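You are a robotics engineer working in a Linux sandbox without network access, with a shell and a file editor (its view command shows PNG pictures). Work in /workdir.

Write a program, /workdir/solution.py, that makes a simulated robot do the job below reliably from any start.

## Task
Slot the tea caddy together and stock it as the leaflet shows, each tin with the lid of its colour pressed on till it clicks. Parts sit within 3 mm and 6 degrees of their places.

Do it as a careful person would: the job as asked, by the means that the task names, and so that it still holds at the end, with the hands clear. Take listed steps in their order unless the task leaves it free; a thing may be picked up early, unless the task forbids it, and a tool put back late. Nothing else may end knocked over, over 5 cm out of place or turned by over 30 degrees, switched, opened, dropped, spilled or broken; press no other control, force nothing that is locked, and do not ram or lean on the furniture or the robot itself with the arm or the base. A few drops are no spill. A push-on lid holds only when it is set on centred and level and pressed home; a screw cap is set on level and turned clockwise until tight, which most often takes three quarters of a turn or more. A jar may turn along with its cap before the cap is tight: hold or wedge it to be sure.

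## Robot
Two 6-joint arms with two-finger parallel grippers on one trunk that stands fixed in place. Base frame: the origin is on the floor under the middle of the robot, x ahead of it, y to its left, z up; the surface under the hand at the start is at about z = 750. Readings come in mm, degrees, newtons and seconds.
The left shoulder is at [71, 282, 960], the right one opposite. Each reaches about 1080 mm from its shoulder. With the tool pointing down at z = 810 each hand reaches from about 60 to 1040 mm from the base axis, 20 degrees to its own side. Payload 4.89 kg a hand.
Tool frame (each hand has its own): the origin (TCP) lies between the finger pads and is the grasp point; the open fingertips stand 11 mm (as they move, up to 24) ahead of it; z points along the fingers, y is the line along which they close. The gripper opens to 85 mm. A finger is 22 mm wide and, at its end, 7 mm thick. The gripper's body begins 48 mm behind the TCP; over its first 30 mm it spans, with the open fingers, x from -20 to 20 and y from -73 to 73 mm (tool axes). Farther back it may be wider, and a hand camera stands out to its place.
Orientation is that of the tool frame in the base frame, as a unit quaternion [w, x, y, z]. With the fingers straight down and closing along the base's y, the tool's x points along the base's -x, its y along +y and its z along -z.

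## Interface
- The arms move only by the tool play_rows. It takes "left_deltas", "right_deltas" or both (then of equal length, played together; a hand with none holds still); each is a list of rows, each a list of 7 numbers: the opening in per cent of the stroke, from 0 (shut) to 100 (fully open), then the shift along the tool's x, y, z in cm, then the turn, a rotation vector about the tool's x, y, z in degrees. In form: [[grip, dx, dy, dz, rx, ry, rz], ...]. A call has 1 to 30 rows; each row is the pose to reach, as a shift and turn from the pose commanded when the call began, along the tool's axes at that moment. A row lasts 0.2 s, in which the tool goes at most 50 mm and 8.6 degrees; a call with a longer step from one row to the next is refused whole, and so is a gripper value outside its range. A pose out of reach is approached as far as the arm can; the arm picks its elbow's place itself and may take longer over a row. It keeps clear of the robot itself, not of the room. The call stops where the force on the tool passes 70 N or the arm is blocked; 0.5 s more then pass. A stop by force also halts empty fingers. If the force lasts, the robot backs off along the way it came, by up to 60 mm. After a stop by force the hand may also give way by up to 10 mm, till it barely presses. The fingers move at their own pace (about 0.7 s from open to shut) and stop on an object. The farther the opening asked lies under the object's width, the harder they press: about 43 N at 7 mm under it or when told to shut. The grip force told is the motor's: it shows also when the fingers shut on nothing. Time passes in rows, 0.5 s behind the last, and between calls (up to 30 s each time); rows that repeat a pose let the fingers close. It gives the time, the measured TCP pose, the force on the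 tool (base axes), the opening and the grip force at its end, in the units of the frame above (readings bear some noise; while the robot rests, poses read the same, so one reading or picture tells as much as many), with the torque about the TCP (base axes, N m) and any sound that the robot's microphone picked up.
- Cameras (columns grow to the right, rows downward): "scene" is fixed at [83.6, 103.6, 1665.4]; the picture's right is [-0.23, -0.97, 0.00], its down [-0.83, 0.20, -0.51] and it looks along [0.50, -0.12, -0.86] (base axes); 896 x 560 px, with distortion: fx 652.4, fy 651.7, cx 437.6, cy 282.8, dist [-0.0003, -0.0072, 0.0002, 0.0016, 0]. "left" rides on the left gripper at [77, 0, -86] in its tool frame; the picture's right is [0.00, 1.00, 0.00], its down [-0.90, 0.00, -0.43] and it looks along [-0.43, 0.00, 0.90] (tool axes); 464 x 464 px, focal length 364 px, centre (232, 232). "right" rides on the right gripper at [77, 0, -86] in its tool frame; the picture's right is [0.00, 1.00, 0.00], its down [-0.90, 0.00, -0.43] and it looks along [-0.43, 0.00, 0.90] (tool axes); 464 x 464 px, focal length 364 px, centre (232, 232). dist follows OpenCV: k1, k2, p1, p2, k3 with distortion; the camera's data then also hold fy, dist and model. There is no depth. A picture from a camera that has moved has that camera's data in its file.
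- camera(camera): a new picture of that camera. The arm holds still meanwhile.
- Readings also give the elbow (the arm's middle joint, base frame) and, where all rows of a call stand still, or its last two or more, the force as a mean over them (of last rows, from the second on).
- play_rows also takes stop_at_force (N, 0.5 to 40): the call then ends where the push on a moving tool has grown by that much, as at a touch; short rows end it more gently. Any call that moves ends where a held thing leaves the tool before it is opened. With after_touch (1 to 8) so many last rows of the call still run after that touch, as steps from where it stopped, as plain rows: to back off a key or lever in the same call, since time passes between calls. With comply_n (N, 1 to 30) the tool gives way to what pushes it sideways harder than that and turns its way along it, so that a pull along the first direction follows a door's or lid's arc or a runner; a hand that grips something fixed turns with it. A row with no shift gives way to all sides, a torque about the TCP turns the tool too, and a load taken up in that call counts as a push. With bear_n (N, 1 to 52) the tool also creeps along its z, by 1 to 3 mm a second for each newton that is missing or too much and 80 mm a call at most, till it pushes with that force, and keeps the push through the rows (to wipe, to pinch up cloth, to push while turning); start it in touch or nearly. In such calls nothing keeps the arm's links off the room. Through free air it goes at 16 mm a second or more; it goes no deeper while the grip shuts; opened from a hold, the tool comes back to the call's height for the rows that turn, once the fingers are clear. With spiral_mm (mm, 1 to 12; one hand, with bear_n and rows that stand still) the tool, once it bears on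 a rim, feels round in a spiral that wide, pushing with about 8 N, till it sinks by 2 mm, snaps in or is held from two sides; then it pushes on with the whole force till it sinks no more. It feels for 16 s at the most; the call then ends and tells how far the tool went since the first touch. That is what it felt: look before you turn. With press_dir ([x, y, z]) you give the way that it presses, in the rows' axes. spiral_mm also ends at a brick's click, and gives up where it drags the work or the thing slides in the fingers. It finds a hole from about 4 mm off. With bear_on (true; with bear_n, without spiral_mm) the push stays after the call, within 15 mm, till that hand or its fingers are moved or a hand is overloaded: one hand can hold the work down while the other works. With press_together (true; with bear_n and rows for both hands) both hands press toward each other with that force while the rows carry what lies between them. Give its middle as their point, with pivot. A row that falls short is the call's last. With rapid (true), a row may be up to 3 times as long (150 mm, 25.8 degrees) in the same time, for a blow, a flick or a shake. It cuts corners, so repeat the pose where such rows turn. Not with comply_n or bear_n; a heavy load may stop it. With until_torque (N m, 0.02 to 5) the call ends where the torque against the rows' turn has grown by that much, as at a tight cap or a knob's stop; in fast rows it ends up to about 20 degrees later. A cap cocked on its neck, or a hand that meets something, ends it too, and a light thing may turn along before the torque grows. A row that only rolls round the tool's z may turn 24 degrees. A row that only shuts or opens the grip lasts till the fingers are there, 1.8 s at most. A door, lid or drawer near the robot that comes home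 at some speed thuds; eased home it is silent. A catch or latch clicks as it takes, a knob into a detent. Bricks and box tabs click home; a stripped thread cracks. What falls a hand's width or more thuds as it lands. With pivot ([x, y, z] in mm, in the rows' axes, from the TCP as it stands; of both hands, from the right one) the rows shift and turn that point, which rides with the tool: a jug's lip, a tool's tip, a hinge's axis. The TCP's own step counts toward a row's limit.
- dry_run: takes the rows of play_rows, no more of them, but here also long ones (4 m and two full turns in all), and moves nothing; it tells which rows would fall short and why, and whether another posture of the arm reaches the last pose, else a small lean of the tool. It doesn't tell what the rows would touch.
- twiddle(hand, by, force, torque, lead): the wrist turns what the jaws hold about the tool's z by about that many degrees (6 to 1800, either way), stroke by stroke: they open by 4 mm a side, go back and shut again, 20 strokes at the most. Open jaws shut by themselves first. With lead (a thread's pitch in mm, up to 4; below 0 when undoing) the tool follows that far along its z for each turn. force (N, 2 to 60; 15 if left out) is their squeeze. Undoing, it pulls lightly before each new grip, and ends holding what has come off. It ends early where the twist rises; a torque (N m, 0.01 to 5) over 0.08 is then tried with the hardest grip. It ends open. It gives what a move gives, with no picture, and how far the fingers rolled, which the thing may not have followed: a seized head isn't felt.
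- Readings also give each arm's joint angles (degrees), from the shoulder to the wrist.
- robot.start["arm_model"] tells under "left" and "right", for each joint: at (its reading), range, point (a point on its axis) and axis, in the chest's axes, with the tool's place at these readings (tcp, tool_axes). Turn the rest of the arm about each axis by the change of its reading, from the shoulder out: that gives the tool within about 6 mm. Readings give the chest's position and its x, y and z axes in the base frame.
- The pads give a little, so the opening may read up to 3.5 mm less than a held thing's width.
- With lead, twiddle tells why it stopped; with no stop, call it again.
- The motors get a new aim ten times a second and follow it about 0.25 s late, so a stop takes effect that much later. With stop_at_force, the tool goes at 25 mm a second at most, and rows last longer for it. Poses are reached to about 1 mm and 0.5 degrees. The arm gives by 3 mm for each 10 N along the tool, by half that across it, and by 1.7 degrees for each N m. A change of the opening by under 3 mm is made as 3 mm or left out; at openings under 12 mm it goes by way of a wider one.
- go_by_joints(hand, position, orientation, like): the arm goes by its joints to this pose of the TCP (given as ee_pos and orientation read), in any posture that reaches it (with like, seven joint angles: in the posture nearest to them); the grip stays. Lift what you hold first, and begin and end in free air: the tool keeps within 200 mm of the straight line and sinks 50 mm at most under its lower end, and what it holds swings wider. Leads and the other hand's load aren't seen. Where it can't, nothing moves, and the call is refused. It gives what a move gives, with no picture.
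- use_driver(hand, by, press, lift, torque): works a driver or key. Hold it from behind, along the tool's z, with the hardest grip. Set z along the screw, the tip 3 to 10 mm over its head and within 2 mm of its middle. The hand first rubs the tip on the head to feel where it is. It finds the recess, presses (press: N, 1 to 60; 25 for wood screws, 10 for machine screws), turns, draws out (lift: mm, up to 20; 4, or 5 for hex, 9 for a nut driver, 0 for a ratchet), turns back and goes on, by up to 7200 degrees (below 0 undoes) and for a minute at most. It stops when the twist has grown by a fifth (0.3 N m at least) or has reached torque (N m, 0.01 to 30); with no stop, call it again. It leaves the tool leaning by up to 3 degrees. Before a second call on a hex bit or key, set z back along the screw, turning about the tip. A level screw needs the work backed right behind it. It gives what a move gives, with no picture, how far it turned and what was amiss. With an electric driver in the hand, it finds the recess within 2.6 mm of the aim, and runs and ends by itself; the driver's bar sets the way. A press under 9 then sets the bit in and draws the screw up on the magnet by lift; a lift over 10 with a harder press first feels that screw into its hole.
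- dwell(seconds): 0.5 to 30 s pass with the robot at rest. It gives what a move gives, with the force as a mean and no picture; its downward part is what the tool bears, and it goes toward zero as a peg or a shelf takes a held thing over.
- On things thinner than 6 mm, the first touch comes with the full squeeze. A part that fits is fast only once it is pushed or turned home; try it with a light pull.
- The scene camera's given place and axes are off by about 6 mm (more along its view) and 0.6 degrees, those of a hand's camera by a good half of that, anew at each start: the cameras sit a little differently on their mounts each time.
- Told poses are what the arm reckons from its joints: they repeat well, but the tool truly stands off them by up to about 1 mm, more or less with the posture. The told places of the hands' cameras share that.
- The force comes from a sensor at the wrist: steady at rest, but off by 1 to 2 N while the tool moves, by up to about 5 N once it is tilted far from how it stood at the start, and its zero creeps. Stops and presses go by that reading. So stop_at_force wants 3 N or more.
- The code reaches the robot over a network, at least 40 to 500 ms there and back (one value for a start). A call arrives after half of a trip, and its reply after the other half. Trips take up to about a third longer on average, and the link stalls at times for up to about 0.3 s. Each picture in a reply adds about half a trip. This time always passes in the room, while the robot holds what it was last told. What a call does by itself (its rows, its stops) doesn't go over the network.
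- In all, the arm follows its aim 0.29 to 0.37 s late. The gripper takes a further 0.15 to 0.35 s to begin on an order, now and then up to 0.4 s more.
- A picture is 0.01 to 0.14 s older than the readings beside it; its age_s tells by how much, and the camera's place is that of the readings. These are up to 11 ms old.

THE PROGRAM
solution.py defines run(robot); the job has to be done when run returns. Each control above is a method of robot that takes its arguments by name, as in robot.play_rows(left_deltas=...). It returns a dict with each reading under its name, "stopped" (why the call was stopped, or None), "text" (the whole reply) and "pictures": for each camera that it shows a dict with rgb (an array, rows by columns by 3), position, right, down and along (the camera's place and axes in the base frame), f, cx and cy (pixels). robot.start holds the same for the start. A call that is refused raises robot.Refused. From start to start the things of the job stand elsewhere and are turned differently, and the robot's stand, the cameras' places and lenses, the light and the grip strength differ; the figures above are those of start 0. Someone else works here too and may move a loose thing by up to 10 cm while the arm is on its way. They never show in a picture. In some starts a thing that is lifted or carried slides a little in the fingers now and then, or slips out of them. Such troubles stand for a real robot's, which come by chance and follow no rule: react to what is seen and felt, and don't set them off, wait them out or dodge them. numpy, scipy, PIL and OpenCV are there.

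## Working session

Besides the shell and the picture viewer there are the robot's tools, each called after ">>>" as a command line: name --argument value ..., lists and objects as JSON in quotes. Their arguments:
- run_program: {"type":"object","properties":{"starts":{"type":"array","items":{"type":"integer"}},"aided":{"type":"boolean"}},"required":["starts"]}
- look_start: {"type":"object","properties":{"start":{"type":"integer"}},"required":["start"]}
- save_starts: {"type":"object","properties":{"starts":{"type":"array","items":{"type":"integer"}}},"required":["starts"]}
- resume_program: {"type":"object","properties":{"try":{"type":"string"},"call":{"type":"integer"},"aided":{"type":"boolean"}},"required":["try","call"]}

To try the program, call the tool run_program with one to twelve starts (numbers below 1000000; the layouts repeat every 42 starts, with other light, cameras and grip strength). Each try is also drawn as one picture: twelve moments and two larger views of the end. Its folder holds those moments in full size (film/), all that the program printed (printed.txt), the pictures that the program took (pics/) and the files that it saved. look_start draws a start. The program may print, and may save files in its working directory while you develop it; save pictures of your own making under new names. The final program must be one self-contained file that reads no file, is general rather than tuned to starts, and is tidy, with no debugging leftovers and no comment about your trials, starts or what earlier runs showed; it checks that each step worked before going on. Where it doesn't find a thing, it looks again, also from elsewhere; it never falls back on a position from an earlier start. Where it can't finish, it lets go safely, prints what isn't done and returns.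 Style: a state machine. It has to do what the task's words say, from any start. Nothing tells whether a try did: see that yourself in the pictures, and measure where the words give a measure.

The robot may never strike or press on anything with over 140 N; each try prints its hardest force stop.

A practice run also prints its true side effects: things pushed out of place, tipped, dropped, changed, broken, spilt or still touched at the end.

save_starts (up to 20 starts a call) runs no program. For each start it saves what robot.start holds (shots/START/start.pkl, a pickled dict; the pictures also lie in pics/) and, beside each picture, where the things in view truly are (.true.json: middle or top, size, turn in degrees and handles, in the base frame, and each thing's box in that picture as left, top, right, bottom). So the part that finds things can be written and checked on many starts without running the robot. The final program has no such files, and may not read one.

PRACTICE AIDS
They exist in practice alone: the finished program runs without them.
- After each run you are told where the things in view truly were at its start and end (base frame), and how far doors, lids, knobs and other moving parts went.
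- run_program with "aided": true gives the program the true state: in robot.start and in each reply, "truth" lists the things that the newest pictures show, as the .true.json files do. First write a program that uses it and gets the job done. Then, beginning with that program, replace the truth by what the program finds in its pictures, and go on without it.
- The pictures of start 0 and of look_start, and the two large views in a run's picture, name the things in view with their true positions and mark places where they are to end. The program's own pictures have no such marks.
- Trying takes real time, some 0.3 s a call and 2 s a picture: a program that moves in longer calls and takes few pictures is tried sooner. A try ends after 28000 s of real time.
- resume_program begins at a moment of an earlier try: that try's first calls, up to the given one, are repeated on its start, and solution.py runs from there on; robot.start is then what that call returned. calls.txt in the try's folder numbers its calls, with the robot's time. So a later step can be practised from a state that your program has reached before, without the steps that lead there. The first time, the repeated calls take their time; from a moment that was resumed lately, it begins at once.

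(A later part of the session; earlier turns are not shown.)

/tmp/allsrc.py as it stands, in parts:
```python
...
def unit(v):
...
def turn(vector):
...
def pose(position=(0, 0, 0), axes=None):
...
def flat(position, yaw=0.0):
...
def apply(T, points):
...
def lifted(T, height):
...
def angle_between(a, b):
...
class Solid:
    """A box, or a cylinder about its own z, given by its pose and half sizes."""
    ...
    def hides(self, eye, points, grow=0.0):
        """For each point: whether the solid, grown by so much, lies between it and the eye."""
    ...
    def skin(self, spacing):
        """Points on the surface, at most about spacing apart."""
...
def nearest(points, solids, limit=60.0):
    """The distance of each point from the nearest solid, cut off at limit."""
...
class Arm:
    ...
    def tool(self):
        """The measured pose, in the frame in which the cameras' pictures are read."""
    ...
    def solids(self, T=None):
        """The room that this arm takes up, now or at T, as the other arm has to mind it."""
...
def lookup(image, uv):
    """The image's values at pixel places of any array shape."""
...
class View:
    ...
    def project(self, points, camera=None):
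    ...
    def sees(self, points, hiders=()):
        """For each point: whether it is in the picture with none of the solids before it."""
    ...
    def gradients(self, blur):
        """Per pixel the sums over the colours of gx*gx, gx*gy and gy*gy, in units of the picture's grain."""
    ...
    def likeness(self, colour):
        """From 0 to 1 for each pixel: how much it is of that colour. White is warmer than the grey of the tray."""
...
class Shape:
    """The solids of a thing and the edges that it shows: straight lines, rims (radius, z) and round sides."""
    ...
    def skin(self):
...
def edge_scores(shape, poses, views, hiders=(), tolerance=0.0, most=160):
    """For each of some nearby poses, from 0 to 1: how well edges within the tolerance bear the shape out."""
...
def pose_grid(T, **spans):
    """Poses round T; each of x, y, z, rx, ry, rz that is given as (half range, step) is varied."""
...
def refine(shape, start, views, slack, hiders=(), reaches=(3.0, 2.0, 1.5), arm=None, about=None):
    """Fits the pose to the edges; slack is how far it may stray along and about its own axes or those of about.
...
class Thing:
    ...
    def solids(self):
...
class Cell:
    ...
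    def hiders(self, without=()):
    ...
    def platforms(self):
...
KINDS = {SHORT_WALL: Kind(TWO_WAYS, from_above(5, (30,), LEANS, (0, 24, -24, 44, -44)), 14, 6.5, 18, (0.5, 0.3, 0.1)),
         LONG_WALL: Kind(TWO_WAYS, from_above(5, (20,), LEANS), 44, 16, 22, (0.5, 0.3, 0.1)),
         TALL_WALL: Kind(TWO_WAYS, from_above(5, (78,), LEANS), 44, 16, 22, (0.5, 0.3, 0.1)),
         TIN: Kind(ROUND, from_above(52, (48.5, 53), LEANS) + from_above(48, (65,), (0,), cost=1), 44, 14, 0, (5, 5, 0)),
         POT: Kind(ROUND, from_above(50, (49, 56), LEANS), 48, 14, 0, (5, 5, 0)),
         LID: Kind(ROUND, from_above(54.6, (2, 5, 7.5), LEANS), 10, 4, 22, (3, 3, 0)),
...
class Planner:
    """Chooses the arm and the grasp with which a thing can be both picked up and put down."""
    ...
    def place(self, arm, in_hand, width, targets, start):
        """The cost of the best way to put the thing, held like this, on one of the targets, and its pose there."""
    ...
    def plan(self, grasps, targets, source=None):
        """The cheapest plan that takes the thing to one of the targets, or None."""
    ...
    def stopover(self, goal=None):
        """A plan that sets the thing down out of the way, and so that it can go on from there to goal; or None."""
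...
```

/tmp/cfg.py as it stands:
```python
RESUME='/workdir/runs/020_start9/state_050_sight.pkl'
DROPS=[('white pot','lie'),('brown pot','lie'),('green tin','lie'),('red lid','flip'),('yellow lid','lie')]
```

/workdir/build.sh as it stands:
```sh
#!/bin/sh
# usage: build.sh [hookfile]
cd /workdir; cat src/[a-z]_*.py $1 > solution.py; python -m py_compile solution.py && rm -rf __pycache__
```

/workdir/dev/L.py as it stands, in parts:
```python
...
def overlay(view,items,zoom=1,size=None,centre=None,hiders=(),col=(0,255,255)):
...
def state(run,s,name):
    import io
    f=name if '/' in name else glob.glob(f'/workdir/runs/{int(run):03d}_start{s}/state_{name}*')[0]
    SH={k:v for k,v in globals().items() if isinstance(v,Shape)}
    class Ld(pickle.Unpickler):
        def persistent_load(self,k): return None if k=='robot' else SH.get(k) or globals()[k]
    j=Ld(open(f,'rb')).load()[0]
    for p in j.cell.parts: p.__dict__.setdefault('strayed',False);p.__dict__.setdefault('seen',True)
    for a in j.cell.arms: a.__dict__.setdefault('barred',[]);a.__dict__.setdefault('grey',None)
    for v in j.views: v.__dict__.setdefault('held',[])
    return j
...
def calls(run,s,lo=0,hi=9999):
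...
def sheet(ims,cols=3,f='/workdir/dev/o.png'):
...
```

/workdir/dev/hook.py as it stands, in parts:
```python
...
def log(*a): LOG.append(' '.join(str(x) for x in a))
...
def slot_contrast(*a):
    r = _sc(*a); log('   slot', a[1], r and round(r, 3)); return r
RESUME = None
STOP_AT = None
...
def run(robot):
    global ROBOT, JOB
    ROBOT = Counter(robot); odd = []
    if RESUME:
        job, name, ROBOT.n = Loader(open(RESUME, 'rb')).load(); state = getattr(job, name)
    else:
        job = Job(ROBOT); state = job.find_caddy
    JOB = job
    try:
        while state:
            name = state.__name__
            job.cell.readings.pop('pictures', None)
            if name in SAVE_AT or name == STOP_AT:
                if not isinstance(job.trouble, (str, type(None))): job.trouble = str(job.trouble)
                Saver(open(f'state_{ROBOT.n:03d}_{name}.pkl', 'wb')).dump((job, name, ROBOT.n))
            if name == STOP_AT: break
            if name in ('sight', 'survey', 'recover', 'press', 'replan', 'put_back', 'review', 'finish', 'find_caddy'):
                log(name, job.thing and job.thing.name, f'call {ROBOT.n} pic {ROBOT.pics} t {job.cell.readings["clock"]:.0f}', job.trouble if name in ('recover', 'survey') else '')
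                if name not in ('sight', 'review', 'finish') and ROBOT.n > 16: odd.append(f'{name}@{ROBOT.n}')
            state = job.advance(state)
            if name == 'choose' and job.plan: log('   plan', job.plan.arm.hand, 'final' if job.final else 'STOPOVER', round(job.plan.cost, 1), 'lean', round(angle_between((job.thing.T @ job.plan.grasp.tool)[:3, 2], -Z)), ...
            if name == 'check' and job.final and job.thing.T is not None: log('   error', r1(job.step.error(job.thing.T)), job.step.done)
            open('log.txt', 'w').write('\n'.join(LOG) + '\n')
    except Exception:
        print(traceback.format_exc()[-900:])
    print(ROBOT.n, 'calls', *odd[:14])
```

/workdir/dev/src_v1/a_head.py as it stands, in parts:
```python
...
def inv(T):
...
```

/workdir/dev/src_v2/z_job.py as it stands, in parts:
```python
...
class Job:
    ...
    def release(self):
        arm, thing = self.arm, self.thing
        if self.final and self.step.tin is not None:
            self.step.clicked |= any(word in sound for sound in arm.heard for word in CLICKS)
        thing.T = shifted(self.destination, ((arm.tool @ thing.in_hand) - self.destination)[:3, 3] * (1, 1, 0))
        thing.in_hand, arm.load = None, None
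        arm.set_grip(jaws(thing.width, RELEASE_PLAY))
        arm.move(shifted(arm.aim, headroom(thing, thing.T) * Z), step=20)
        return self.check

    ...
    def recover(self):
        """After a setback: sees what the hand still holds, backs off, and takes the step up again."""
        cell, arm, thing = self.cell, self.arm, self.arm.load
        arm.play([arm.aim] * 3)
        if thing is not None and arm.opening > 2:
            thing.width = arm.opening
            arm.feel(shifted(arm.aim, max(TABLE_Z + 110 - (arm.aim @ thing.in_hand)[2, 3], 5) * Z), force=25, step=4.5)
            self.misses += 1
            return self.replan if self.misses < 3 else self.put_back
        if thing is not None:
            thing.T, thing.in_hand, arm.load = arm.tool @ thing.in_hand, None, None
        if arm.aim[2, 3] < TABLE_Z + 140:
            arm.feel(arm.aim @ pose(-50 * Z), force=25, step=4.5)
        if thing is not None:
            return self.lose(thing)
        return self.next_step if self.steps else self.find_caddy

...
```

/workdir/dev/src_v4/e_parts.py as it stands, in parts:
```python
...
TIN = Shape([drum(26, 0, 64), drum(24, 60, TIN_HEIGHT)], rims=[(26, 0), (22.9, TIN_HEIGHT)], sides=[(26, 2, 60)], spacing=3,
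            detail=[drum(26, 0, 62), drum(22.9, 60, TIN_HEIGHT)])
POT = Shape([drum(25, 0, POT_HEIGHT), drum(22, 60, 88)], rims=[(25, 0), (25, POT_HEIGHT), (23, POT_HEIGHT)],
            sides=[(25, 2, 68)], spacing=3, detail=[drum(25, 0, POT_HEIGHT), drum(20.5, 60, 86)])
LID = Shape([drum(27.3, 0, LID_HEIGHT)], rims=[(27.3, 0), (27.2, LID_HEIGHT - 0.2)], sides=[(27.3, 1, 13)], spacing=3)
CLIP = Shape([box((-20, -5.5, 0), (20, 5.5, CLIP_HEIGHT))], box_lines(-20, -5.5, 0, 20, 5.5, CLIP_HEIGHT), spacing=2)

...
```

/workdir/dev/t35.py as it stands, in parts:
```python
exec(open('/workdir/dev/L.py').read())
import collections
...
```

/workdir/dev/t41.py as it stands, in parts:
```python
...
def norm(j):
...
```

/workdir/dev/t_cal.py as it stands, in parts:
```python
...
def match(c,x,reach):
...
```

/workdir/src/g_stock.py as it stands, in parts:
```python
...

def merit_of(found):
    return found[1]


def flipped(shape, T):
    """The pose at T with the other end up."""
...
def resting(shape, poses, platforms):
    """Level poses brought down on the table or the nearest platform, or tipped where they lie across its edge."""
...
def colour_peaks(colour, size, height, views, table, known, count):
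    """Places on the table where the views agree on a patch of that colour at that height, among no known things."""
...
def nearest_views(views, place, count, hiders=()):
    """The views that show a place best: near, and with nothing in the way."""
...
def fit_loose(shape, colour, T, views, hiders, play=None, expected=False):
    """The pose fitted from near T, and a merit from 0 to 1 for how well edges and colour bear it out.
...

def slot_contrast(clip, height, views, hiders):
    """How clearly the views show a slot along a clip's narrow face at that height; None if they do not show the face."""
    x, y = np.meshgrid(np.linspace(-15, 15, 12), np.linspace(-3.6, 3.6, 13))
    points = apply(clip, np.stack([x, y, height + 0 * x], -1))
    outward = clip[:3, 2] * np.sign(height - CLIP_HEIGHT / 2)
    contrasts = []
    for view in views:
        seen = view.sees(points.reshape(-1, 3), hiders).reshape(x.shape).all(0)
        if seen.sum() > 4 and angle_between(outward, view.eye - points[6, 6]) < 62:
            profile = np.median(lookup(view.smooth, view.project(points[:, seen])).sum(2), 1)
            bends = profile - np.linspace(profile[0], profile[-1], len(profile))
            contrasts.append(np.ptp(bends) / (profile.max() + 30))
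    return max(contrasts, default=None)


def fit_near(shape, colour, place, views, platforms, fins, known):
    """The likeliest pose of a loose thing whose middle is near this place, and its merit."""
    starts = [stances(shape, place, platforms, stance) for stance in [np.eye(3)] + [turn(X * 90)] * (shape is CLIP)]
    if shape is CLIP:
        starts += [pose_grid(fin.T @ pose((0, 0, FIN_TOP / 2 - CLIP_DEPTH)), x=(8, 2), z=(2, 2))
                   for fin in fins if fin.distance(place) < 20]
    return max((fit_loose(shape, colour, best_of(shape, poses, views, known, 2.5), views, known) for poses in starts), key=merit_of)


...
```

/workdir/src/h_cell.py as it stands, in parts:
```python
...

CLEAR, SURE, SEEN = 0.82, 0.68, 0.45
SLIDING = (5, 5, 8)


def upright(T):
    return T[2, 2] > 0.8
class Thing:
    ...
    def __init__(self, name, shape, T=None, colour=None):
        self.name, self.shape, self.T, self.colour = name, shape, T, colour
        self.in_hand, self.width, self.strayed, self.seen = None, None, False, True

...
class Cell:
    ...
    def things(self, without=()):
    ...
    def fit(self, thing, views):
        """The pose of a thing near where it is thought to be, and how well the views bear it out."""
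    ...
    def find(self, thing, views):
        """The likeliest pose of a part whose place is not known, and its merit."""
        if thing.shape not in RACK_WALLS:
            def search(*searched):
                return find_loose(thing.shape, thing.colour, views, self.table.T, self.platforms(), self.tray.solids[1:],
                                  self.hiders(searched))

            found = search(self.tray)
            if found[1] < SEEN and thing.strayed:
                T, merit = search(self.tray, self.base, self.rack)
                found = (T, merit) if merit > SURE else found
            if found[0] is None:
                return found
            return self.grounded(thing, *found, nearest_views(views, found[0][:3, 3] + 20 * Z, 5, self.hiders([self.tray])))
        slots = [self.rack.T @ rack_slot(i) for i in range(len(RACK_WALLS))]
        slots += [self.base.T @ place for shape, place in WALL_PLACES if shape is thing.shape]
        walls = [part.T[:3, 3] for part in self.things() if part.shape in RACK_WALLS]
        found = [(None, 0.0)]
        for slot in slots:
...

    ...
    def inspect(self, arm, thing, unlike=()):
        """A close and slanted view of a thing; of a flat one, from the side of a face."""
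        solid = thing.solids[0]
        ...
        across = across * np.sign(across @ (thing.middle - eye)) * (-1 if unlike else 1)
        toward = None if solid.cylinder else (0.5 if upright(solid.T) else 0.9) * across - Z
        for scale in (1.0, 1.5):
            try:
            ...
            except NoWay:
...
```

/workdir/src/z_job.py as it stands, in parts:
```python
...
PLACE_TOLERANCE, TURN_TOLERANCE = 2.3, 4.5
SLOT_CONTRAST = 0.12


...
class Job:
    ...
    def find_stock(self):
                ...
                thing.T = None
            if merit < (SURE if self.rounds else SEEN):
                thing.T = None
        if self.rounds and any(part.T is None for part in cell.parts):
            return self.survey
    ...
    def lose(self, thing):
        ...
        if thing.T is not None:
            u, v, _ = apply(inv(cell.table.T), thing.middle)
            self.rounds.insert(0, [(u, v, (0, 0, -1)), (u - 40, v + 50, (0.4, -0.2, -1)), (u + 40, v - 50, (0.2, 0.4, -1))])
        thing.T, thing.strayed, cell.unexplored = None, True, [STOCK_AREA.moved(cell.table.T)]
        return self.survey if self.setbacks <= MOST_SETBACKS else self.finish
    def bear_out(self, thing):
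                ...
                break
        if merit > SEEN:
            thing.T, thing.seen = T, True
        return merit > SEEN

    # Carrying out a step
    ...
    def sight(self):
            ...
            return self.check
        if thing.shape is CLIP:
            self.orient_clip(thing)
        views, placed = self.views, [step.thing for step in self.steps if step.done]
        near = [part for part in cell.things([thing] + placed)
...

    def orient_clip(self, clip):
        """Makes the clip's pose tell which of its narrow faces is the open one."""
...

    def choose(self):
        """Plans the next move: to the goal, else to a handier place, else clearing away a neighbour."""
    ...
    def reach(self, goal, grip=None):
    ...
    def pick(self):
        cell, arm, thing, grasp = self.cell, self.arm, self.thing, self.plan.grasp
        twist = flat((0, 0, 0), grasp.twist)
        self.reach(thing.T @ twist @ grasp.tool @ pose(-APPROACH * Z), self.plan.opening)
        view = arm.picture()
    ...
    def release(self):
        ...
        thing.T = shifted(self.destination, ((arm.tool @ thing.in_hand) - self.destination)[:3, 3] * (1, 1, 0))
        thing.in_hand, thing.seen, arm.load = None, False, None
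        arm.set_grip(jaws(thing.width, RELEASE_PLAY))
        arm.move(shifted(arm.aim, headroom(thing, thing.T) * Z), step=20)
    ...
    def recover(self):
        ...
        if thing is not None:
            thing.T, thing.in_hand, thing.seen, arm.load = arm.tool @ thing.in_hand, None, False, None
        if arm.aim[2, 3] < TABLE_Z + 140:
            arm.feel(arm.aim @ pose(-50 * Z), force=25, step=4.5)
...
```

View /workdir/dev/o.png

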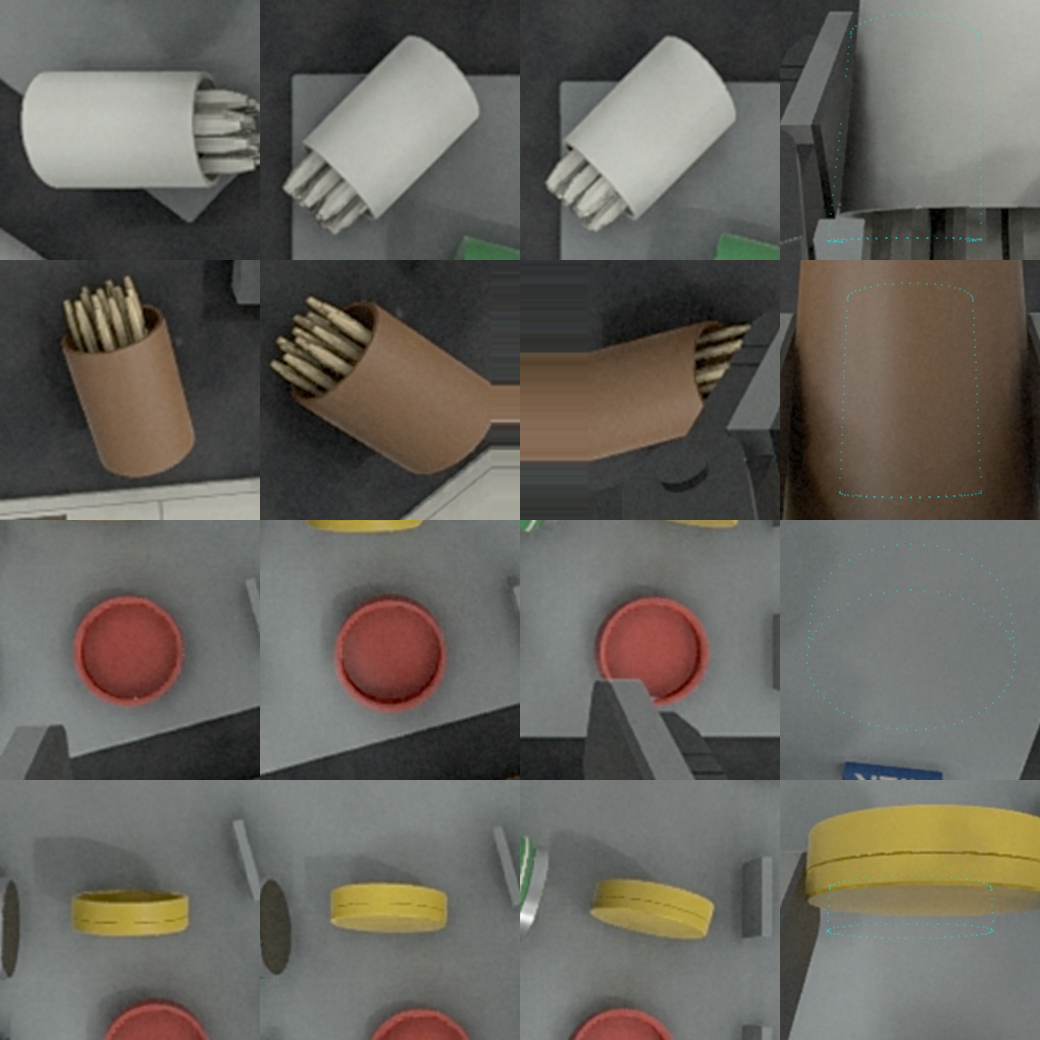

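```bash
cd /workdir; cat > dev/sub.py <<'E'
def sub(f,a,b,n=1):
    f='/workdir/src/'+f if '/' not in f else f
    s=open(f).read(); assert s.count(a)>=1,(f,a); assert n!=1 or s.count(a)==1,(f,a,s.count(a)); open(f,'w').write(s.replace(a,b))
E
cd dev; python - <<'E'
from sub import sub
G='g_stock.py'
sub(G,'''def fit_near(shape''','''def busyness(shape, T, views, hiders):
    """How much detail the views show where a round thing at T has its label, sticks or inner rim; None if that is hidden."""
    radii, heights = MARKS[shape]
    marks = np.array([turn(Z * angle) @ (r, 0, z) for angle in range(0, 360, 15) for r in radii for z in heights])
    found = []
    for view in views:
        eye = apply(inv(T), view.eye)
        points = apply(T, marks[~shape.solids[0].hides(eye, marks + 0.3 * unit(eye - marks), 0.05)])
        xx, _, yy = lookup(view.gradients(1.1), view.project(points[view.sees(points, hiders)])).T
        found += list(np.sqrt(xx + yy))
    return np.median(found) if len(found) > 20 else None


def tumbled(shape, colour, place, views, platforms, known):
    """The likeliest few poses of a round thing that may lie or lean any way with its middle near this place."""
    body, found = shape.solids[0], []
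    inside = Solid(body.T, 0.85 * body.half, True).skin(16.0)
    colours = [np.dstack([view.likeness(colour) * view.clear, view.clear]) for view in views]
    for tilt in (25, 47, 69, 90):
        for yaw in range(0, 360, 15 if tilt > 45 else 30):
            poses = pose_grid(pose(place), x=(32, 4), y=(32, 4)) @ pose(axes=turn(Z * yaw) @ turn(X * tilt)) @ inv(body.T)
            poses = resting(shape, poses, platforms)
            points = inside @ poses[:, :3, :3].transpose(0, 2, 1) + poses[:, None, :3, 3]
            votes, counts = sum(lookup(image, view.project(points)).sum(1) for image, view in zip(colours, views)).T
            shares = votes / (counts + 1)
            likely = np.argsort(-shares)[:40]
            scores = edge_scores(shape, poses[likely], views, known, 4.0, 60) * shares[likely]
            found.append((poses[likely[scores.argmax()]], scores.max()))
    return [T for T, _ in sorted(found, key=merit_of)[-8:]]


def fit_fallen(shape, colour, place, views, platforms, known):
    """The likeliest pose of a round thing that has fallen with its middle near this place, and its merit."""
    def fitted(T):
        middle = T @ shape.solids[0].T
        T, _ = refine(shape, T, views, (6, 6, 6, 10, 10, 0), known, (7, 5, 4), about=middle)
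        return fit_loose(shape, colour, T, views, known)

    best = max(map(fitted, tumbled(shape, colour, place, views, platforms, known)), key=merit_of)
    return max(best, fitted(flipped(shape, best[0])), key=merit_of)


def fit_near(shape''')
sub('e_parts.py','''CLIP = Shape(''','''# The radii and heights at which a round thing shows which end is which.
MARKS = {TIN: ((26.2,), range(38, 61, 2)), POT: ((6, 14), (76, 80, 84)), LID: ((23, 24), (-0.2,))}
CLIP = Shape(''')
E
cat > t47.py <<'E'
from L import *
cases=[(20,20,'313_find','red tin',(817,365,790)),(20,20,'335_find','red tin',(817,365,790)),(20,9,'486_find','blue pot',(696,-22,781)),(20,9,'504_find','blue pot',(696,-22,781))]+[(21,9,'*laid',n,None) for n in ('white pot','brown pot','green tin','red lid','yellow lid')]
ims=[]
for run,s,st,n,P in cases:
    j=state(run,s,st);c=j.cell;p=next(p for p in c.parts if p.name==n)
    P=p.middle if P is None else np.array(P,float);T0=p.T;p.T=None
    known=c.hiders([c.tray]);sh=p.shape
    size,height=2*sh.solids[0].half[0],30
    pk=colour_peaks(p.colour,size,height,j.views,c.table.T,known,4)
    print(n,len(j.views),'peaks',[round(np.linalg.norm((q-P)[:2])) for q in pk])
    q=min(pk,key=lambda q:np.linalg.norm((q-P)[:2]));near=nearest_views(j.views,q+height*Z,5,known);t=time.time()
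    T,m=fit_fallen(sh,p.colour,q,near,c.platforms(),known)
    print('   ',round(m,2),apply(T,sh.solids[0].T[:3,3])-P,round(angle_between(T[:3,2],Z)),T0 is not None and round(angle_between(T[:3,2],T0[:3,2])),round(time.time()-t,1),'busy',busyness(sh,T,near,known),busyness(sh,flipped(sh,T),near,known))
    ims+=[overlay(v,[(sh,T)],1.6,220,P) for v in near[:2]];ims+=[ims[-1]*0]*(len(ims)%2)
sheet(ims,6)
E
ls ../runs/020_start9 | grep find; python t47.py
```

```text
state_035_find_stock.pkl
state_421_find_stock.pkl
state_486_find_stock.pkl
state_504_find_stock.pkl
state_532_find_stock.pkl
state_549_find_stock.pkl
state_579_find_stock.pkl
state_596_find_stock.pkl
state_626_find_stock.pkl
red tin 3 peaks [16]
    0.91 [-3.38 -0.37 -4.51] 60 False 1.1 busy 51.28643 14.88923
red tin 14 peaks [13]
    0.83 [-3.68 -0.9  -3.94] 60 False 2.0 busy 40.569176 7.991254
blue pot 3 peaks [7]
    0.81 [ 8.53 -2.94 -1.86] 90 False 1.5 busy 18.205652 3.4528322
blue pot 11 peaks [12]
    0.81 [ 8.41 -3.08 -1.57] 90 False 2.2 busy 18.76554 3.5515313
white pot 6 peaks [2, 190, 141, 178]
    0.89 [ 0.06  0.4  -0.44] 90 0 1.9 busy 18.02251 3.1978421
brown pot 6 peaks [1]
    0.82 [-0.27 -0.57  0.59] 90 0 1.9 busy 25.176636 15.522086
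green tin 6 peaks [13]
    0.85 [ 0.16 -0.07 -0.87] 90 0 2.3 busy 12.37024 2.418516
red lid 6 peaks [3]
    0.7 [ 1.24  0.47 -3.34] 173 7 1.4 busy 7.57193 None
yellow lid 6 peaks [2]
    0.9 [0.14 0.14 0.64] 90 0 1.4 busy 13.463225 13.781728
```

View /workdir/dev/o.png

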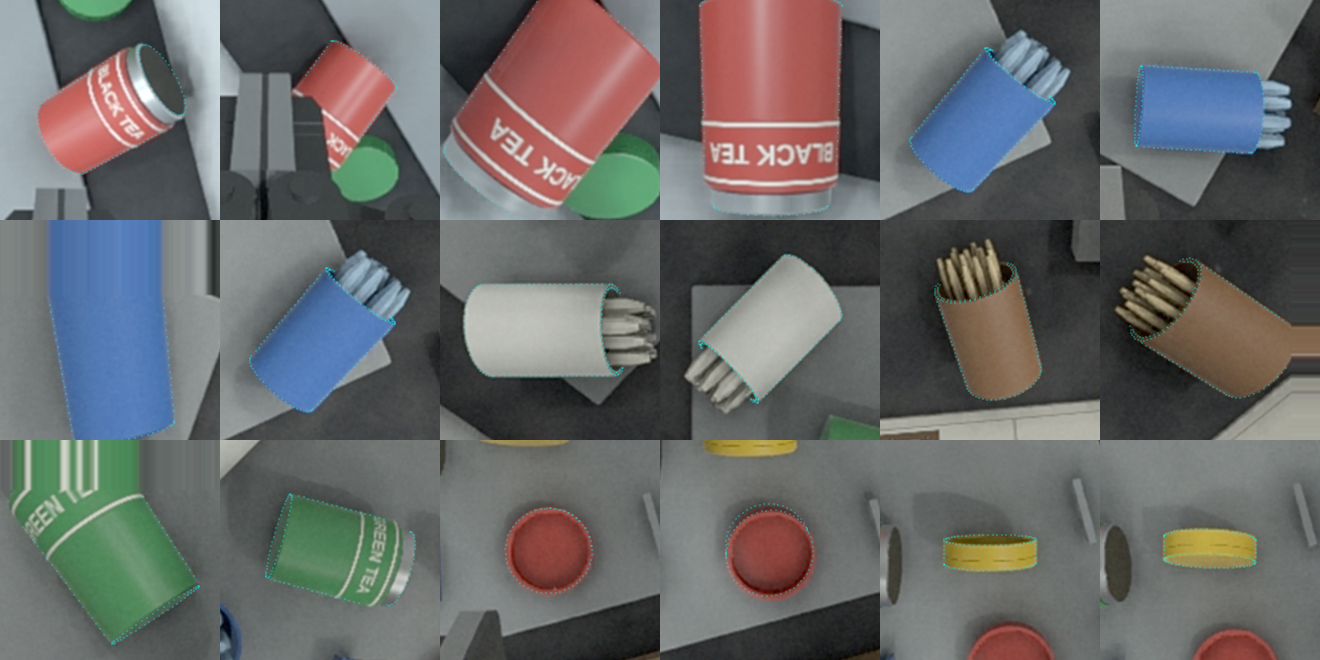

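```bash
cd /workdir/dev; python - <<'E'
from sub import sub
import re
G='g_stock.py'
s=open('/workdir/src/'+G).read()
old=s[s.index('def busyness'):s.index('def tumbled')]
sub(G,old,'''def busyness(shape, T, views, hiders):
    """How much detail the views show where a round thing at T has its label, sticks or inner rim; None if that is hidden."""
    radii, heights, outward, most = MARKS[shape]
    spins = turn(Z * np.arange(0, 360, 10)[:, None])
    marks = apply(T, np.vstack([spins @ (r, 0, z) for r in radii for z in heights]))
    normals, found = np.tile(spins @ outward, (len(radii) * len(heights), 1)) @ T[:3, :3].T, []
    for view in views:
        points = marks[(normals * unit(view.eye - marks)).sum(1) > np.cos(np.radians(most))]
        xx, _, yy = lookup(view.gradients(1.1), view.project(points[view.sees(points, hiders)])).T
        found += list(np.sqrt(xx + yy))
    return np.median(found) if len(found) > 20 else None


''')
sub('e_parts.py','''# The radii and heights at which a round thing shows which end is which.
MARKS = {TIN: ((26.2,), range(38, 61, 2)), POT: ((6, 14), (76, 80, 84)), LID: ((23, 24), (-0.2,))}
''','''# The radii and heights at which a round thing shows which end is which, toward where and up to what angle.
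MARKS = {TIN: ((26,), range(38, 61, 2), X, 60), POT: ((6, 14), (76, 80, 84), Z, 100), LID: ((22.5, 23.5), (0,), -Z, 62)}
''')
E
cat > t48.py <<'E'
from L import *
import os
def f(x): return None if x is None else round(float(x),1)
for d in sorted(glob.glob('/workdir/runs/019_*')+glob.glob('/workdir/runs/020_*')):
    out=[]
    for fn in sorted(glob.glob(d+'/state_*choose*')):
        if not 280<int(fn.split('_')[-2])<520: continue
        j=state(0,0,fn);p=j.thing
        if p.shape in MARKS:
            h=j.cell.hiders([p]);out.append((p.name,f(busyness(p.shape,p.T,j.views,h)),f(busyness(p.shape,flipped(p.shape,p.T),j.views,h))))
    print(os.path.basename(d),' '.join(f"{n[0]}{n.split()[1][0]}:{a}/{b}" for n,a,b in out))
j=state(21,9,'*laid');c=j.cell
for p in c.parts:
    if p.shape in MARKS:
        h=c.hiders([p]);print(p.name,round(angle_between(p.T[:3,2],Z)),f(busyness(p.shape,p.T,j.views,h)),f(busyness(p.shape,flipped(p.shape,p.T),j.views,h)))
print(calls(21,9,100))
E
python t48.py
```

```text
019_start1 rt:None/None yt:None/None yt:None/None yt:None/None yt:None/None yt:None/None yt:None/None yt:None/None yt:None/None yt:None/None yt:None/None yt:None/None yt:None/None
019_start19 gt:None/None rt:14.2/1.6 yt:None/None gl:None/1.1 rl:None/1.0 yl:None/1.2 wp:20.4/None bp:13.9/None bp:20.0/None
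019_start22 gt:14.1/1.3 rt:None/None rt:None/None yt:8.7/2.5 gl:None/0.9 rl:None/1.0 yl:None/2.5 wp:19.4/None bp:12.1/None bp:22.2/None
019_start26 gt:None/None rt:25.9/3.1 yt:None/None gl:None/0.9 rl:None/0.9 yl:None/0.9 wp:28.5/None bp:28.7/None bp:32.0/None
019_start5 gt:None/None gt:None/None gt:None/None rt:None/None yt:None/None gl:None/1.0 rl:None/1.0 yl:None/0.9 wp:19.3/None bp:9.1/None bp:20.8/None
020_start1 gt:None/None rt:None/None rt:None/None yt:3.1/2.6 gl:None/0.8 gl:None/1.1 rl:None/1.0 rl:None/0.8 yl:None/1.0 wp:24.5/None bp:23.8/None bp:17.7/None bp:16.4/None
020_start13 gt:None/None rt:17.0/1.5 yt:None/None gl:None/0.9 rl:None/0.9 yl:None/1.0 wp:26.7/None wp:28.2/None bp:14.0/None bp:27.4/None
020_start15 gt:None/None rt:None/None yt:None/None gl:None/0.8 rl:None/1.2 yl:None/1.0 wp:16.4/None bp:17.2/None bp:18.6/None yl:None/1.8
020_start20 gt:None/None rt:None/None
020_start29 gt:None/None rt:30.6/2.2 yt:11.9/3.8 gl:None/1.8 rl:None/1.1 yl:None/1.1 wp:39.6/None bp:26.3/None bp:42.0/None
020_start9 gt:None/None rt:None/None yt:12.0/2.4 gl:None/0.9 rl:None/0.8 rl:None/0.7 yl:None/0.9 yl:None/1.0 wp:26.8/None bp:18.9/None bp:19.0/None
green lid 9 None 1.0
red lid 180 7.1 None
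yellow lid 90 None None
green tin 90 15.4 1.7
red tin 0 13.1 2.3
yellow tin 0 7.1 2.6
white pot 90 19.8 2.8
brown pot 90 24.0 None
blue pot 0 19.7 None
[(104, 'l'), (112, 'l'), (115, 'l'), (117, 'l'), (125, 'l'), (133, 'l'), (135, 'l'), (137, 'l'), (143, 'l'), (151, 'l'), (153, 'l'), (155, 'l'), (161, 'l'), (169, 'l'), (171, 'l'), (173, 'l'), (179, 'l'), (187, 'l'), (189, 'l'), (191, 'l'), (193, 'l'), (195, 'l'), (199, 'l'), (201, 'l')]
```

```bash
cd /workdir; python - <<'E'
import glob,re,collections,numpy as np
d=collections.defaultdict(list)
for f in glob.glob('runs/019_*/log.txt')+glob.glob('runs/020_*/log.txt'):
    L=open(f).read().split('\n')
    for i,l in enumerate(L):
        if l.startswith('sight'):
            ms=[]
            for k in L[i+1:i+4]:
                m=re.match(r'   fit (.*) (\d) ([\d.]+) \[',k)
                if m and m[1] in l: ms.append((m[1],float(m[3])))
            if ms: d[ms[-1][0]].append(ms[-1][1])
for k,v in d.items(): print(k,len(v),sorted(v)[:9],np.median(v))
E
grep -n -B3 -A12 "fingers missed" runs/020_start29/log.txt runs/019_start19/log.txt | cut -d: -f2- | cut -c1-150 | sed 's/runs.*txt-//' | head -60
```

```text
short wall 47 [0.81, 0.81, 0.83, 0.83, 0.83, 0.84, 0.85, 0.85, 0.85] 0.88
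long wall 34 [0.88, 0.9, 0.91, 0.92, 0.92, 0.92, 0.93, 0.93, 0.94] 0.95
tall wall 22 [0.83, 0.83, 0.87, 0.9, 0.91, 0.91, 0.92, 0.92, 0.92] 0.93
white name clip 20 [0.0, 0.0, 0.78, 0.81, 0.82, 0.86, 0.87, 0.88, 0.94] 0.945
brown name clip 18 [0.0, 0.82, 0.86, 0.87, 0.87, 0.88, 0.91, 0.91, 0.92] 0.92
blue name clip 11 [0.8, 0.9, 0.9, 0.93, 0.99, 1.0, 1.0, 1.0, 1.0] 1.0
green tin 13 [0.76, 0.81, 0.83, 0.84, 0.84, 0.89, 0.92, 0.93, 0.94] 0.92
red tin 14 [0.21, 0.77, 0.77, 0.82, 0.85, 0.91, 0.92, 0.93, 0.94] 0.925
yellow tin 21 [0.86, 0.87, 0.88, 0.89, 0.9, 0.9, 0.9, 0.91, 0.91] 0.91
green lid 11 [0.0, 0.86, 0.92, 0.93, 0.93, 0.96, 0.96, 0.97, 0.99] 0.96
red lid 11 [0.91, 0.95, 0.97, 0.97, 0.98, 0.98, 0.98, 0.99, 1.0] 0.98
yellow lid 12 [0.1, 0.81, 0.91, 0.95, 0.95, 0.97, 0.98, 0.98, 0.98] 0.975
white pot 11 [0.0, 0.69, 0.9, 0.94, 0.95, 0.96, 0.96, 0.96, 0.96] 0.96
brown pot 9 [0.79, 0.84, 0.91, 0.92, 0.98, 0.98, 0.98, 0.99, 1.0] 0.98
blue pot 11 [0.02, 0.84, 0.89, 0.9, 0.95, 0.95, 0.95, 0.95, 0.97] 0.95
119-   fit_level 1 0.93 [0.4, 0.2]
120-   fit white name clip 2 0.91 [0.1, 0.1]
121-   fit_level 1 0.93 [0.4, 0.0]
122:recover white name clip call 214 pic 61 t 415 the fingers missed the white name clip
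123-   feel 25 False 0.4 [-0.1, 0.0, -0.3]
124-sight white name clip call 216 pic 61 t 419 
125-   fit white name clip 1 0.0 [3.2, 2.7]
126-survey white name clip call 221 pic 62 t 432 the white name clip is not to be found
127-   find white name clip 3 0.8 ([632.9, 17.6, -0.0], 0)
128-sight white name clip call 229 pic 65 t 452 
129-   fit white name clip 1 0.97 [0.6, 0.5]
130-   slot 0 None
131-   slot 21.0 0.019
132-   plan right final 15.4 lean 28 open 22.0
133-   fit_level 1 0.71 [0.4, 0.4]
134-   fit white name clip 2 0.93 [0.2, 0.1]
--
140-   plan left final 5.6 lean 0 open 22.0
141-   fit_level 1 0.91 [0.4, 0.3]
142-   fit white name clip 2 0.93 [0.1, 0.2]
143:recover white name clip call 255 pic 69 t 543 the fingers missed the white name clip
144-   feel 25 False 0.4 [-0.2, -0.3, 0.3]
145-sight white name clip call 257 pic 69 t 548 
146-   fit white name clip 1 0.0 [1.9, 3.4]
147-survey white name clip call 259 pic 70 t 552 the white name clip is not to be found
148-   find white name clip 3 0.87 ([372.3, 483.4, 0.0], 0)
149-sight white name clip call 265 pic 73 t 560 
150-   fit white name clip 1 1.0 [0.6, 0.6]
151-   slot 0 None
152-   slot 21.0 0.012
153-   plan left final 5.6 lean 0 open 22.0
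154-   fit_level 1 0.91 [0.4, 0.2]
155-   fit white name clip 2 0.9 [0.2, 0.1]
```

```bash
cd /workdir/dev; python - <<'E'
from sub import sub
G='g_stock.py'
s=open('/workdir/src/'+G).read()
old=s[s.index('def busyness'):s.index('def fit_near')]
sub(G,old,'''def busyness(shape, T, views, hiders):
    """How much detail the views show where a pot at T has its sticks, or a lid its inner rim; None if that is hidden."""
    radii, heights, outward, most = MARKS[shape]
    marks = apply(T, [turn(Z * angle) @ (r, 0, z) for angle in range(0, 360, 10) for r in radii for z in heights])
    found = []
    for view in views:
        if angle_between(T[:3, :3] @ outward, view.eye - marks.mean(0)) < most:
            xx, _, yy = lookup(view.gradients(1.1), view.project(marks[view.sees(marks, hiders)])).T
            found += list(np.sqrt(xx + yy))
    return np.median(found) if len(found) > 20 else None


def right_way_up(shape, T, views, hiders):
    """T, or T with the other end up if the views show the open end of a clip, a lid or a pot there."""
    measure, usual = (slot_contrast, SLOT_CONTRAST) if shape is CLIP else (busyness, BUSYNESS)
    ends = [(end, measure(shape, end, views, hiders)) for end in (T, flipped(shape, T))]
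    return max(((end, usual if sign is None else sign) for end, sign in ends), key=merit_of)[0]


''')
old=s[s.index('def slot_contrast'):s.index('    contrasts = []')]
sub(G,old,'''def slot_contrast(shape, T, views, hiders):
    """How clearly the views show a slot along the underside of a clip at T; None if they do not show that face."""
    length, thickness, _ = shape.solids[0].half
    x, y = np.meshgrid(np.linspace(-0.75, 0.75, 12) * length, np.linspace(-0.65, 0.65, 13) * thickness)
    points = apply(T, np.stack([x, y, 0 * x], -1))
''')
sub(G,'angle_between(outward, view.eye - points[6, 6])','angle_between(-T[:3, 2], view.eye - points[6, 6])')
sub(G,'''def merit_of(found):''','''CLEAR, SURE, SEEN = 0.82, 0.68, 0.45
SLOT_CONTRAST, BUSYNESS = 0.12, 4.5


def merit_of(found):''')
sub('h_cell.py','''CLEAR, SURE, SEEN = 0.82, 0.68, 0.45
''','')
sub('z_job.py','''SLOT_CONTRAST = 0.12
''','')
open('/workdir/src/'+G,'a').write('''
def tumbled(shape, colour, place, views, platforms, known):
    """The likeliest few poses of a round thing that may lie or lean any way near this place, also on other things."""
    body, found = shape.solids[0], []
    inside = Solid(body.T, 0.85 * body.half, True).skin(16.0)
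    colours = [np.dstack([view.likeness(colour) * view.clear, view.clear]) for view in views]
    lifts = (0, 22, 44, 66) if nearest(place + 30 * Z, known) < 40 else (0,)
    for tilt, step in ((0, 360), (25, 30), (47, 15), (69, 15), (90, 15)):
        for yaw in range(0, 360, step):
            stance = pose(axes=turn(Z * yaw) @ turn(X * tilt)) @ inv(body.T)
            low = resting(shape, pose_grid(pose(place), x=(32, 4), y=(32, 4)) @ stance, platforms)
            for lift in lifts:
                poses = pose(lift * Z) @ low
                points = inside @ poses[:, :3, :3].transpose(0, 2, 1) + poses[:, None, :3, 3]
                votes, counts = sum(lookup(image, view.project(points)).sum(1) for image, view in zip(colours, views)).T
                shares = votes / (counts + 1)
                likely = np.argsort(-shares)[:40]
                scores = edge_scores(shape, poses[likely], views, known, 4.0, 60) * shares[likely]
                found.append((poses[likely[scores.argmax()]], scores.max()))
    return [T for T, _ in sorted(found, key=merit_of)[-10:]]


def find_fallen(shape, colour, last_seen, views, table, platforms, known):
    """The likeliest pose of a round thing that may have fallen over, and its merit."""
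    def fitted(T):
        T, _ = refine(shape, T, near, (6, 6, 6, 10, 10, 0), known, (7, 5, 4), about=T @ shape.solids[0].T)
        return fit_loose(shape, colour, T, near, known)

    best = None, 0.0
    for place in colour_peaks(colour, 50, 30, views, table, known, 3) + [lifted(pose(last_seen), table[2, 3])[:3, 3]]:
        near = nearest_views(views, place + 60 * Z, 5, known)
        if near and best[1] < SURE:
            found = max(map(fitted, tumbled(shape, colour, place, near, platforms, known)), key=merit_of)
            best = max(best, found, fitted(flipped(shape, found[0])), key=merit_of)
    return best

''')
sub('e_parts.py','''# The radii and heights at which a round thing shows which end is which, toward where and up to what angle.
MARKS = {TIN: ((26,), range(38, 61, 2), X, 60), POT: ((6, 14), (76, 80, 84), Z, 100), LID: ((22.5, 23.5), (0,), -Z, 62)}
''','''# The radii and heights at which a pot and a lid show their open ends, toward where and up to what angle.
MARKS = {POT: ((6, 14), (76, 80, 84), Z, 100), LID: ((22.5, 23.5), (0,), -Z, 62)}
''')
H='h_cell.py'
sub(H,'''        self.in_hand, self.width, self.strayed, self.seen = None, None, False, True''','''        self.in_hand, self.width, self.lost_at, self.seen = None, None, None, True''')
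sub(H,'''            found = search(self.tray)
            if found[1] < SEEN and thing.strayed:
                T, merit = search(self.tray, self.base, self.rack)
                found = (T, merit) if merit > SURE else found
''','''            found = search(self.tray)
            if found[1] < SEEN and thing.lost_at is not None:
                T, merit = search(self.tray, self.base, self.rack)
                found = (T, merit) if merit > SURE else found
            if found[1] < CLEAR and thing.lost_at is not None and thing.shape.solids[0].cylinder:
                found = max(found, find_fallen(thing.shape, thing.colour, thing.lost_at, views, self.table.T, self.platforms(),
                                               self.hiders([self.tray])), key=merit_of)
''')
sub(H,'''        toward = None if solid.cylinder else (0.5 if upright(solid.T) else 0.9) * across - Z
''','''        if not solid.cylinder and upright(solid.T):
            toward = 0.5 * across - Z
        else:
            toward = 0.9 * across - Z if abs(solid.T[2, 2]) < 0.8 else None
''')
sub(H,'''        """A close and slanted view of a thing; of a flat one, from the side of a face."""''','''        """A close and slanted view of a thing: of a flat one from the side of a face, of a lying one from an end."""''')
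J='z_job.py'
sub(J,'''            if merit < (SURE if self.rounds else SEEN):
                thing.T = None
''','''            thing.T, thing.seen = thing.T if merit > (SURE if self.rounds else SEEN) else None, True
''')
sub(J,'''            u, v, _ = apply(inv(cell.table.T), thing.middle)
''','''            thing.lost_at = thing.middle
            u, v, _ = apply(inv(cell.table.T), thing.lost_at)
''')
sub(J,'''        thing.T, thing.strayed, cell.unexplored = None, True, [STOCK''','''        thing.T, cell.unexplored = None, [STOCK''')
sub(J,'''        if merit > SEEN:
            thing.T, thing.seen = T, True
        return merit > SEEN
''','''        there = merit > (SEEN if thing.seen else SURE)
        if there:
            thing.T, thing.seen = T, True
        return there
''')
s=open('/workdir/src/'+J).read()
old=s[s.index('    def orient_clip'):s.index('    def choose')]
sub(J,old,'''    def orient(self, thing):
        """Makes the pose of a clip, a lid or a pot tell which of its ends is the open one."""
        cell = self.cell
        if abs(thing.T[2, 2]) < 0.8:
            self.views.append(cell.inspect(cell.left, thing, self.views))
            thing.T, _ = cell.fit(thing, self.views)
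        thing.T = right_way_up(thing.shape, thing.T, self.views, cell.hiders([thing]))

''')
sub(J,'''        if thing.shape is CLIP:
            self.orient_clip(thing)
''','''        if thing.shape in (CLIP, LID, POT):
            self.orient(thing)
''')
sub(J,'''        twist = flat((0, 0, 0), grasp.twist)
        self.reach(thing.T''','''        twist, thing.seen = flat((0, 0, 0), grasp.twist), False
        self.reach(thing.T''')
sub(J,'''        thing.in_hand, thing.seen, arm.load = None, False, None
''','''        thing.in_hand, arm.load = None, None
''')
sub(J,'''            thing.T, thing.in_hand, thing.seen, arm.load = arm.tool @ thing.in_hand, None, False, None
''','''            thing.T, thing.in_hand, arm.load = arm.tool @ thing.in_hand, None, None
''')
sub('/workdir/dev/hook.py',"log('   slot', a[1], r and round(r, 3))","log('   slot', r and round(r, 3))")
sub('/workdir/dev/hook.py',"RESUME = None","""_bs = busyness
def busyness(*a):
    r = _bs(*a); log('   busy', r and round(r, 1)); return r
RESUME = None""")
sub('/workdir/dev/hook.py',"state = getattr(job, name)\n","state = getattr(job, name)\n        for p in job.cell.parts: p.__dict__.setdefault('lost_at', None)\n        if 'PATCH' in globals(): state = PATCH(job) or state\n")
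sub('/workdir/dev/L.py',"setdefault('strayed',False)","setdefault('lost_at',None)")
E
cat > t49.py <<'E'
from L import *
cases=[(20,20,'313_find','red tin',(817,365,790)),(20,9,'486_find','blue pot',(696,-22,781))]+[(21,9,'*laid',n,None) for n in ('white pot','brown pot','green tin','red lid','yellow lid','blue pot','yellow tin','green lid')]
for run,s,st,n,P in cases:
    j=state(run,s,st);c=j.cell;p=next(p for p in c.parts if p.name==n)
    P=p.middle if P is None else np.array(P,float);T0=p.T;p.T=None;p.lost_at=P+(40,-30,50);t=time.time()
    T,m=c.find(p,j.views);sh=p.shape
    print(n,round(m,2),apply(T,sh.solids[0].T[:3,3])-P,round(angle_between(T[:3,2],Z)),T0 is not None and round(angle_between(T[:3,2],T0[:3,2])),round(time.time()-t,1))
    if T0 is not None: T=T0
    p.T=T;step=next(s for s in j.steps if s.thing is p);pl=Planner(c,p);t=time.time()
    r=pl.plan(KINDS[sh].grasps,[step.aim]);f=r is not None;r=r or pl.stopover(step.aim)
    print('     ',f,r and (r.arm.hand,round(r.cost,1),round(angle_between(r.grasp.tool[:3,2],-Z)),round(angle_between(r.target[:3,2],Z))),round(time.time()-t,1))
E
python t49.py
```

```text
red tin 0.91 [-3.38 -0.37 -4.51] 60 False 1.6
      False None 0.6
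blue pot 0.81 [ 8.43 -3.07 -0.9 ] 90 False 2.0
      False None 0.6
white pot 0.89 [-0.05  0.38  0.  ] 90 0 3.0
      True ('left', np.float64(17.0), 38, 0) 0.5
brown pot 0.85 [-0.07 -0.15  0.  ] 90 0 2.2
      True ('left', np.float64(13.7), 48, 0) 0.4
green tin 0.83 [ 0.   -0.01 -0.02] 90 0 2.9
      True ('left', np.float64(13.0), 48, 0) 0.5
red lid 0.88 [-0.04  0.12  0.  ] 0 180 0.3
      False ('left', np.float64(5.7), 135, 90) 6.8
yellow lid 0.89 [0.09 0.01 0.01] 90 0 2.0
      True ('left', np.float64(13.5), 48, 0) 0.6
blue pot 0.94 [ 0.   -0.04 -0.01] 0 0 0.3
      True ('left', np.float64(4.0), 0, 0) 0.0
yellow tin 0.91 [-0.08  0.04 -0.  ] 0 0 0.3
      True ('left', np.float64(10.8), 38, 0) 0.1
green lid 0.87 [-0.08  0.01  0.2 ] 9 0 0.2
      True ('right', np.float64(8.9), 0, 0) 0.2
```

```bash
cd /workdir/dev; sed -i 's/    p.T=T;step=/    c.unexplored=[];p.T=T;step=/; s/^for run,s,st,n,P in cases:/for run,s,st,n,P in cases[:2]:/' t49.py; python t49.py
```

```text
red tin 0.91 [-3.38 -0.37 -4.51] 60 False 1.5
      False ('left', np.float64(7.5), 75, 90) 7.6
blue pot 0.81 [ 8.43 -3.07 -0.9 ] 90 False 2.0
      False ('left', np.float64(7.5), 105, 90) 3.1
```

```bash
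cd /workdir; ls runs/020_start20 | grep recover; echo "RESUME='/workdir/runs/020_start20/state_304_recover.pkl'" > /tmp/cfg.py; ./build.sh "dev/hook.py /tmp/cfg.py"
```

```text
state_061_recover.pkl
state_151_recover.pkl
state_304_recover.pkl
```

>>> resume_program --try "020_start20" --call 304

```text
start 20: the program ran to its end; ended at 1188 s after 205 calls; force stops 0; side effects: none; picture: runs/022_start20/film.png
truly, at the start (base frame, mm): caddy base middle [346.0, 359.0, 760.0], turned -3.0 degrees; short wall middle [370.0, 590.0, 785.0], turned 90.0 degrees; short wall middle [404.0, 590.0, 785.0], turned 90.0 degrees; short wall middle [438.0, 590.0, 785.0], turned 90.0 degrees; short wall middle [472.0, 590.0, 785.0], turned 90.0 degrees; long wall middle [336.0, 590.0, 780.0], turned 90.0 degrees; long wall middle [302.0, 590.0, 780.0], turned 90.0 degrees; tall wall middle [268.0, 590.0, 810.0], turned 90.0 degrees; green tea tin middle [660.0, 415.0, 793.0], turned 0.0 degrees; red tea tin middle [786.0, 353.0, 793.0], turned -65.0 degrees; yellow tea tin middle [582.0, 322.0, 793.0], turned -135.0 degrees; white pot middle [629.0, 635.0, 794.0], turned -174.0 degrees; white name clip middle [827.0, 230.0, 760.0], turned 155.0 degrees; brown pot middle [666.0, 556.0, 797.0], turned 94.0 degrees; brown name clip middle [489.0, 229.0, 760.0], turned 43.0 degrees; blue pot middle [583.0, 524.0, 800.0], turned -123.0 degrees
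truly, at the end (base frame, mm): caddy base middle [346.0, 358.0, 760.0], turned -3.0 degrees; short wall middle [448.0, 353.0, 787.0], turned 88.0 degrees; short wall middle [380.0, 356.0, 787.0], turned 88.0 degrees; short wall middle [312.0, 359.0, 787.0], turned -92.0 degrees; short wall middle [244.0, 362.0, 787.0], turned 88.0 degrees; long wall middle [343.0, 290.0, 792.0], turned 178.0 degrees; long wall middle [346.0, 358.0, 792.0], turned 178.0 degrees; tall wall middle [349.0, 426.0, 822.0], turned 178.0 degrees; green tea tin middle [280.0, 396.0, 807.0], turned 12.0 degrees; red tea tin middle [348.0, 393.0, 807.0], turned 10.0 degrees; yellow tea tin middle [417.0, 390.0, 807.0], turned -138.0 degrees; white pot middle [277.0, 328.0, 814.0], turned 168.0 degrees; white name clip middle [276.0, 292.0, 807.0], turned -2.0 degrees; brown pot middle [345.0, 323.0, 814.0], turned 80.0 degrees; brown name clip middle [344.0, 289.0, 807.0], turned -2.0 degrees; blue pot middle [413.0, 321.0, 814.0], turned -125.0 degrees
The caddy is put together and stocked.
509 calls recover@304 survey@307 recover@338 recover@464 survey@465
```

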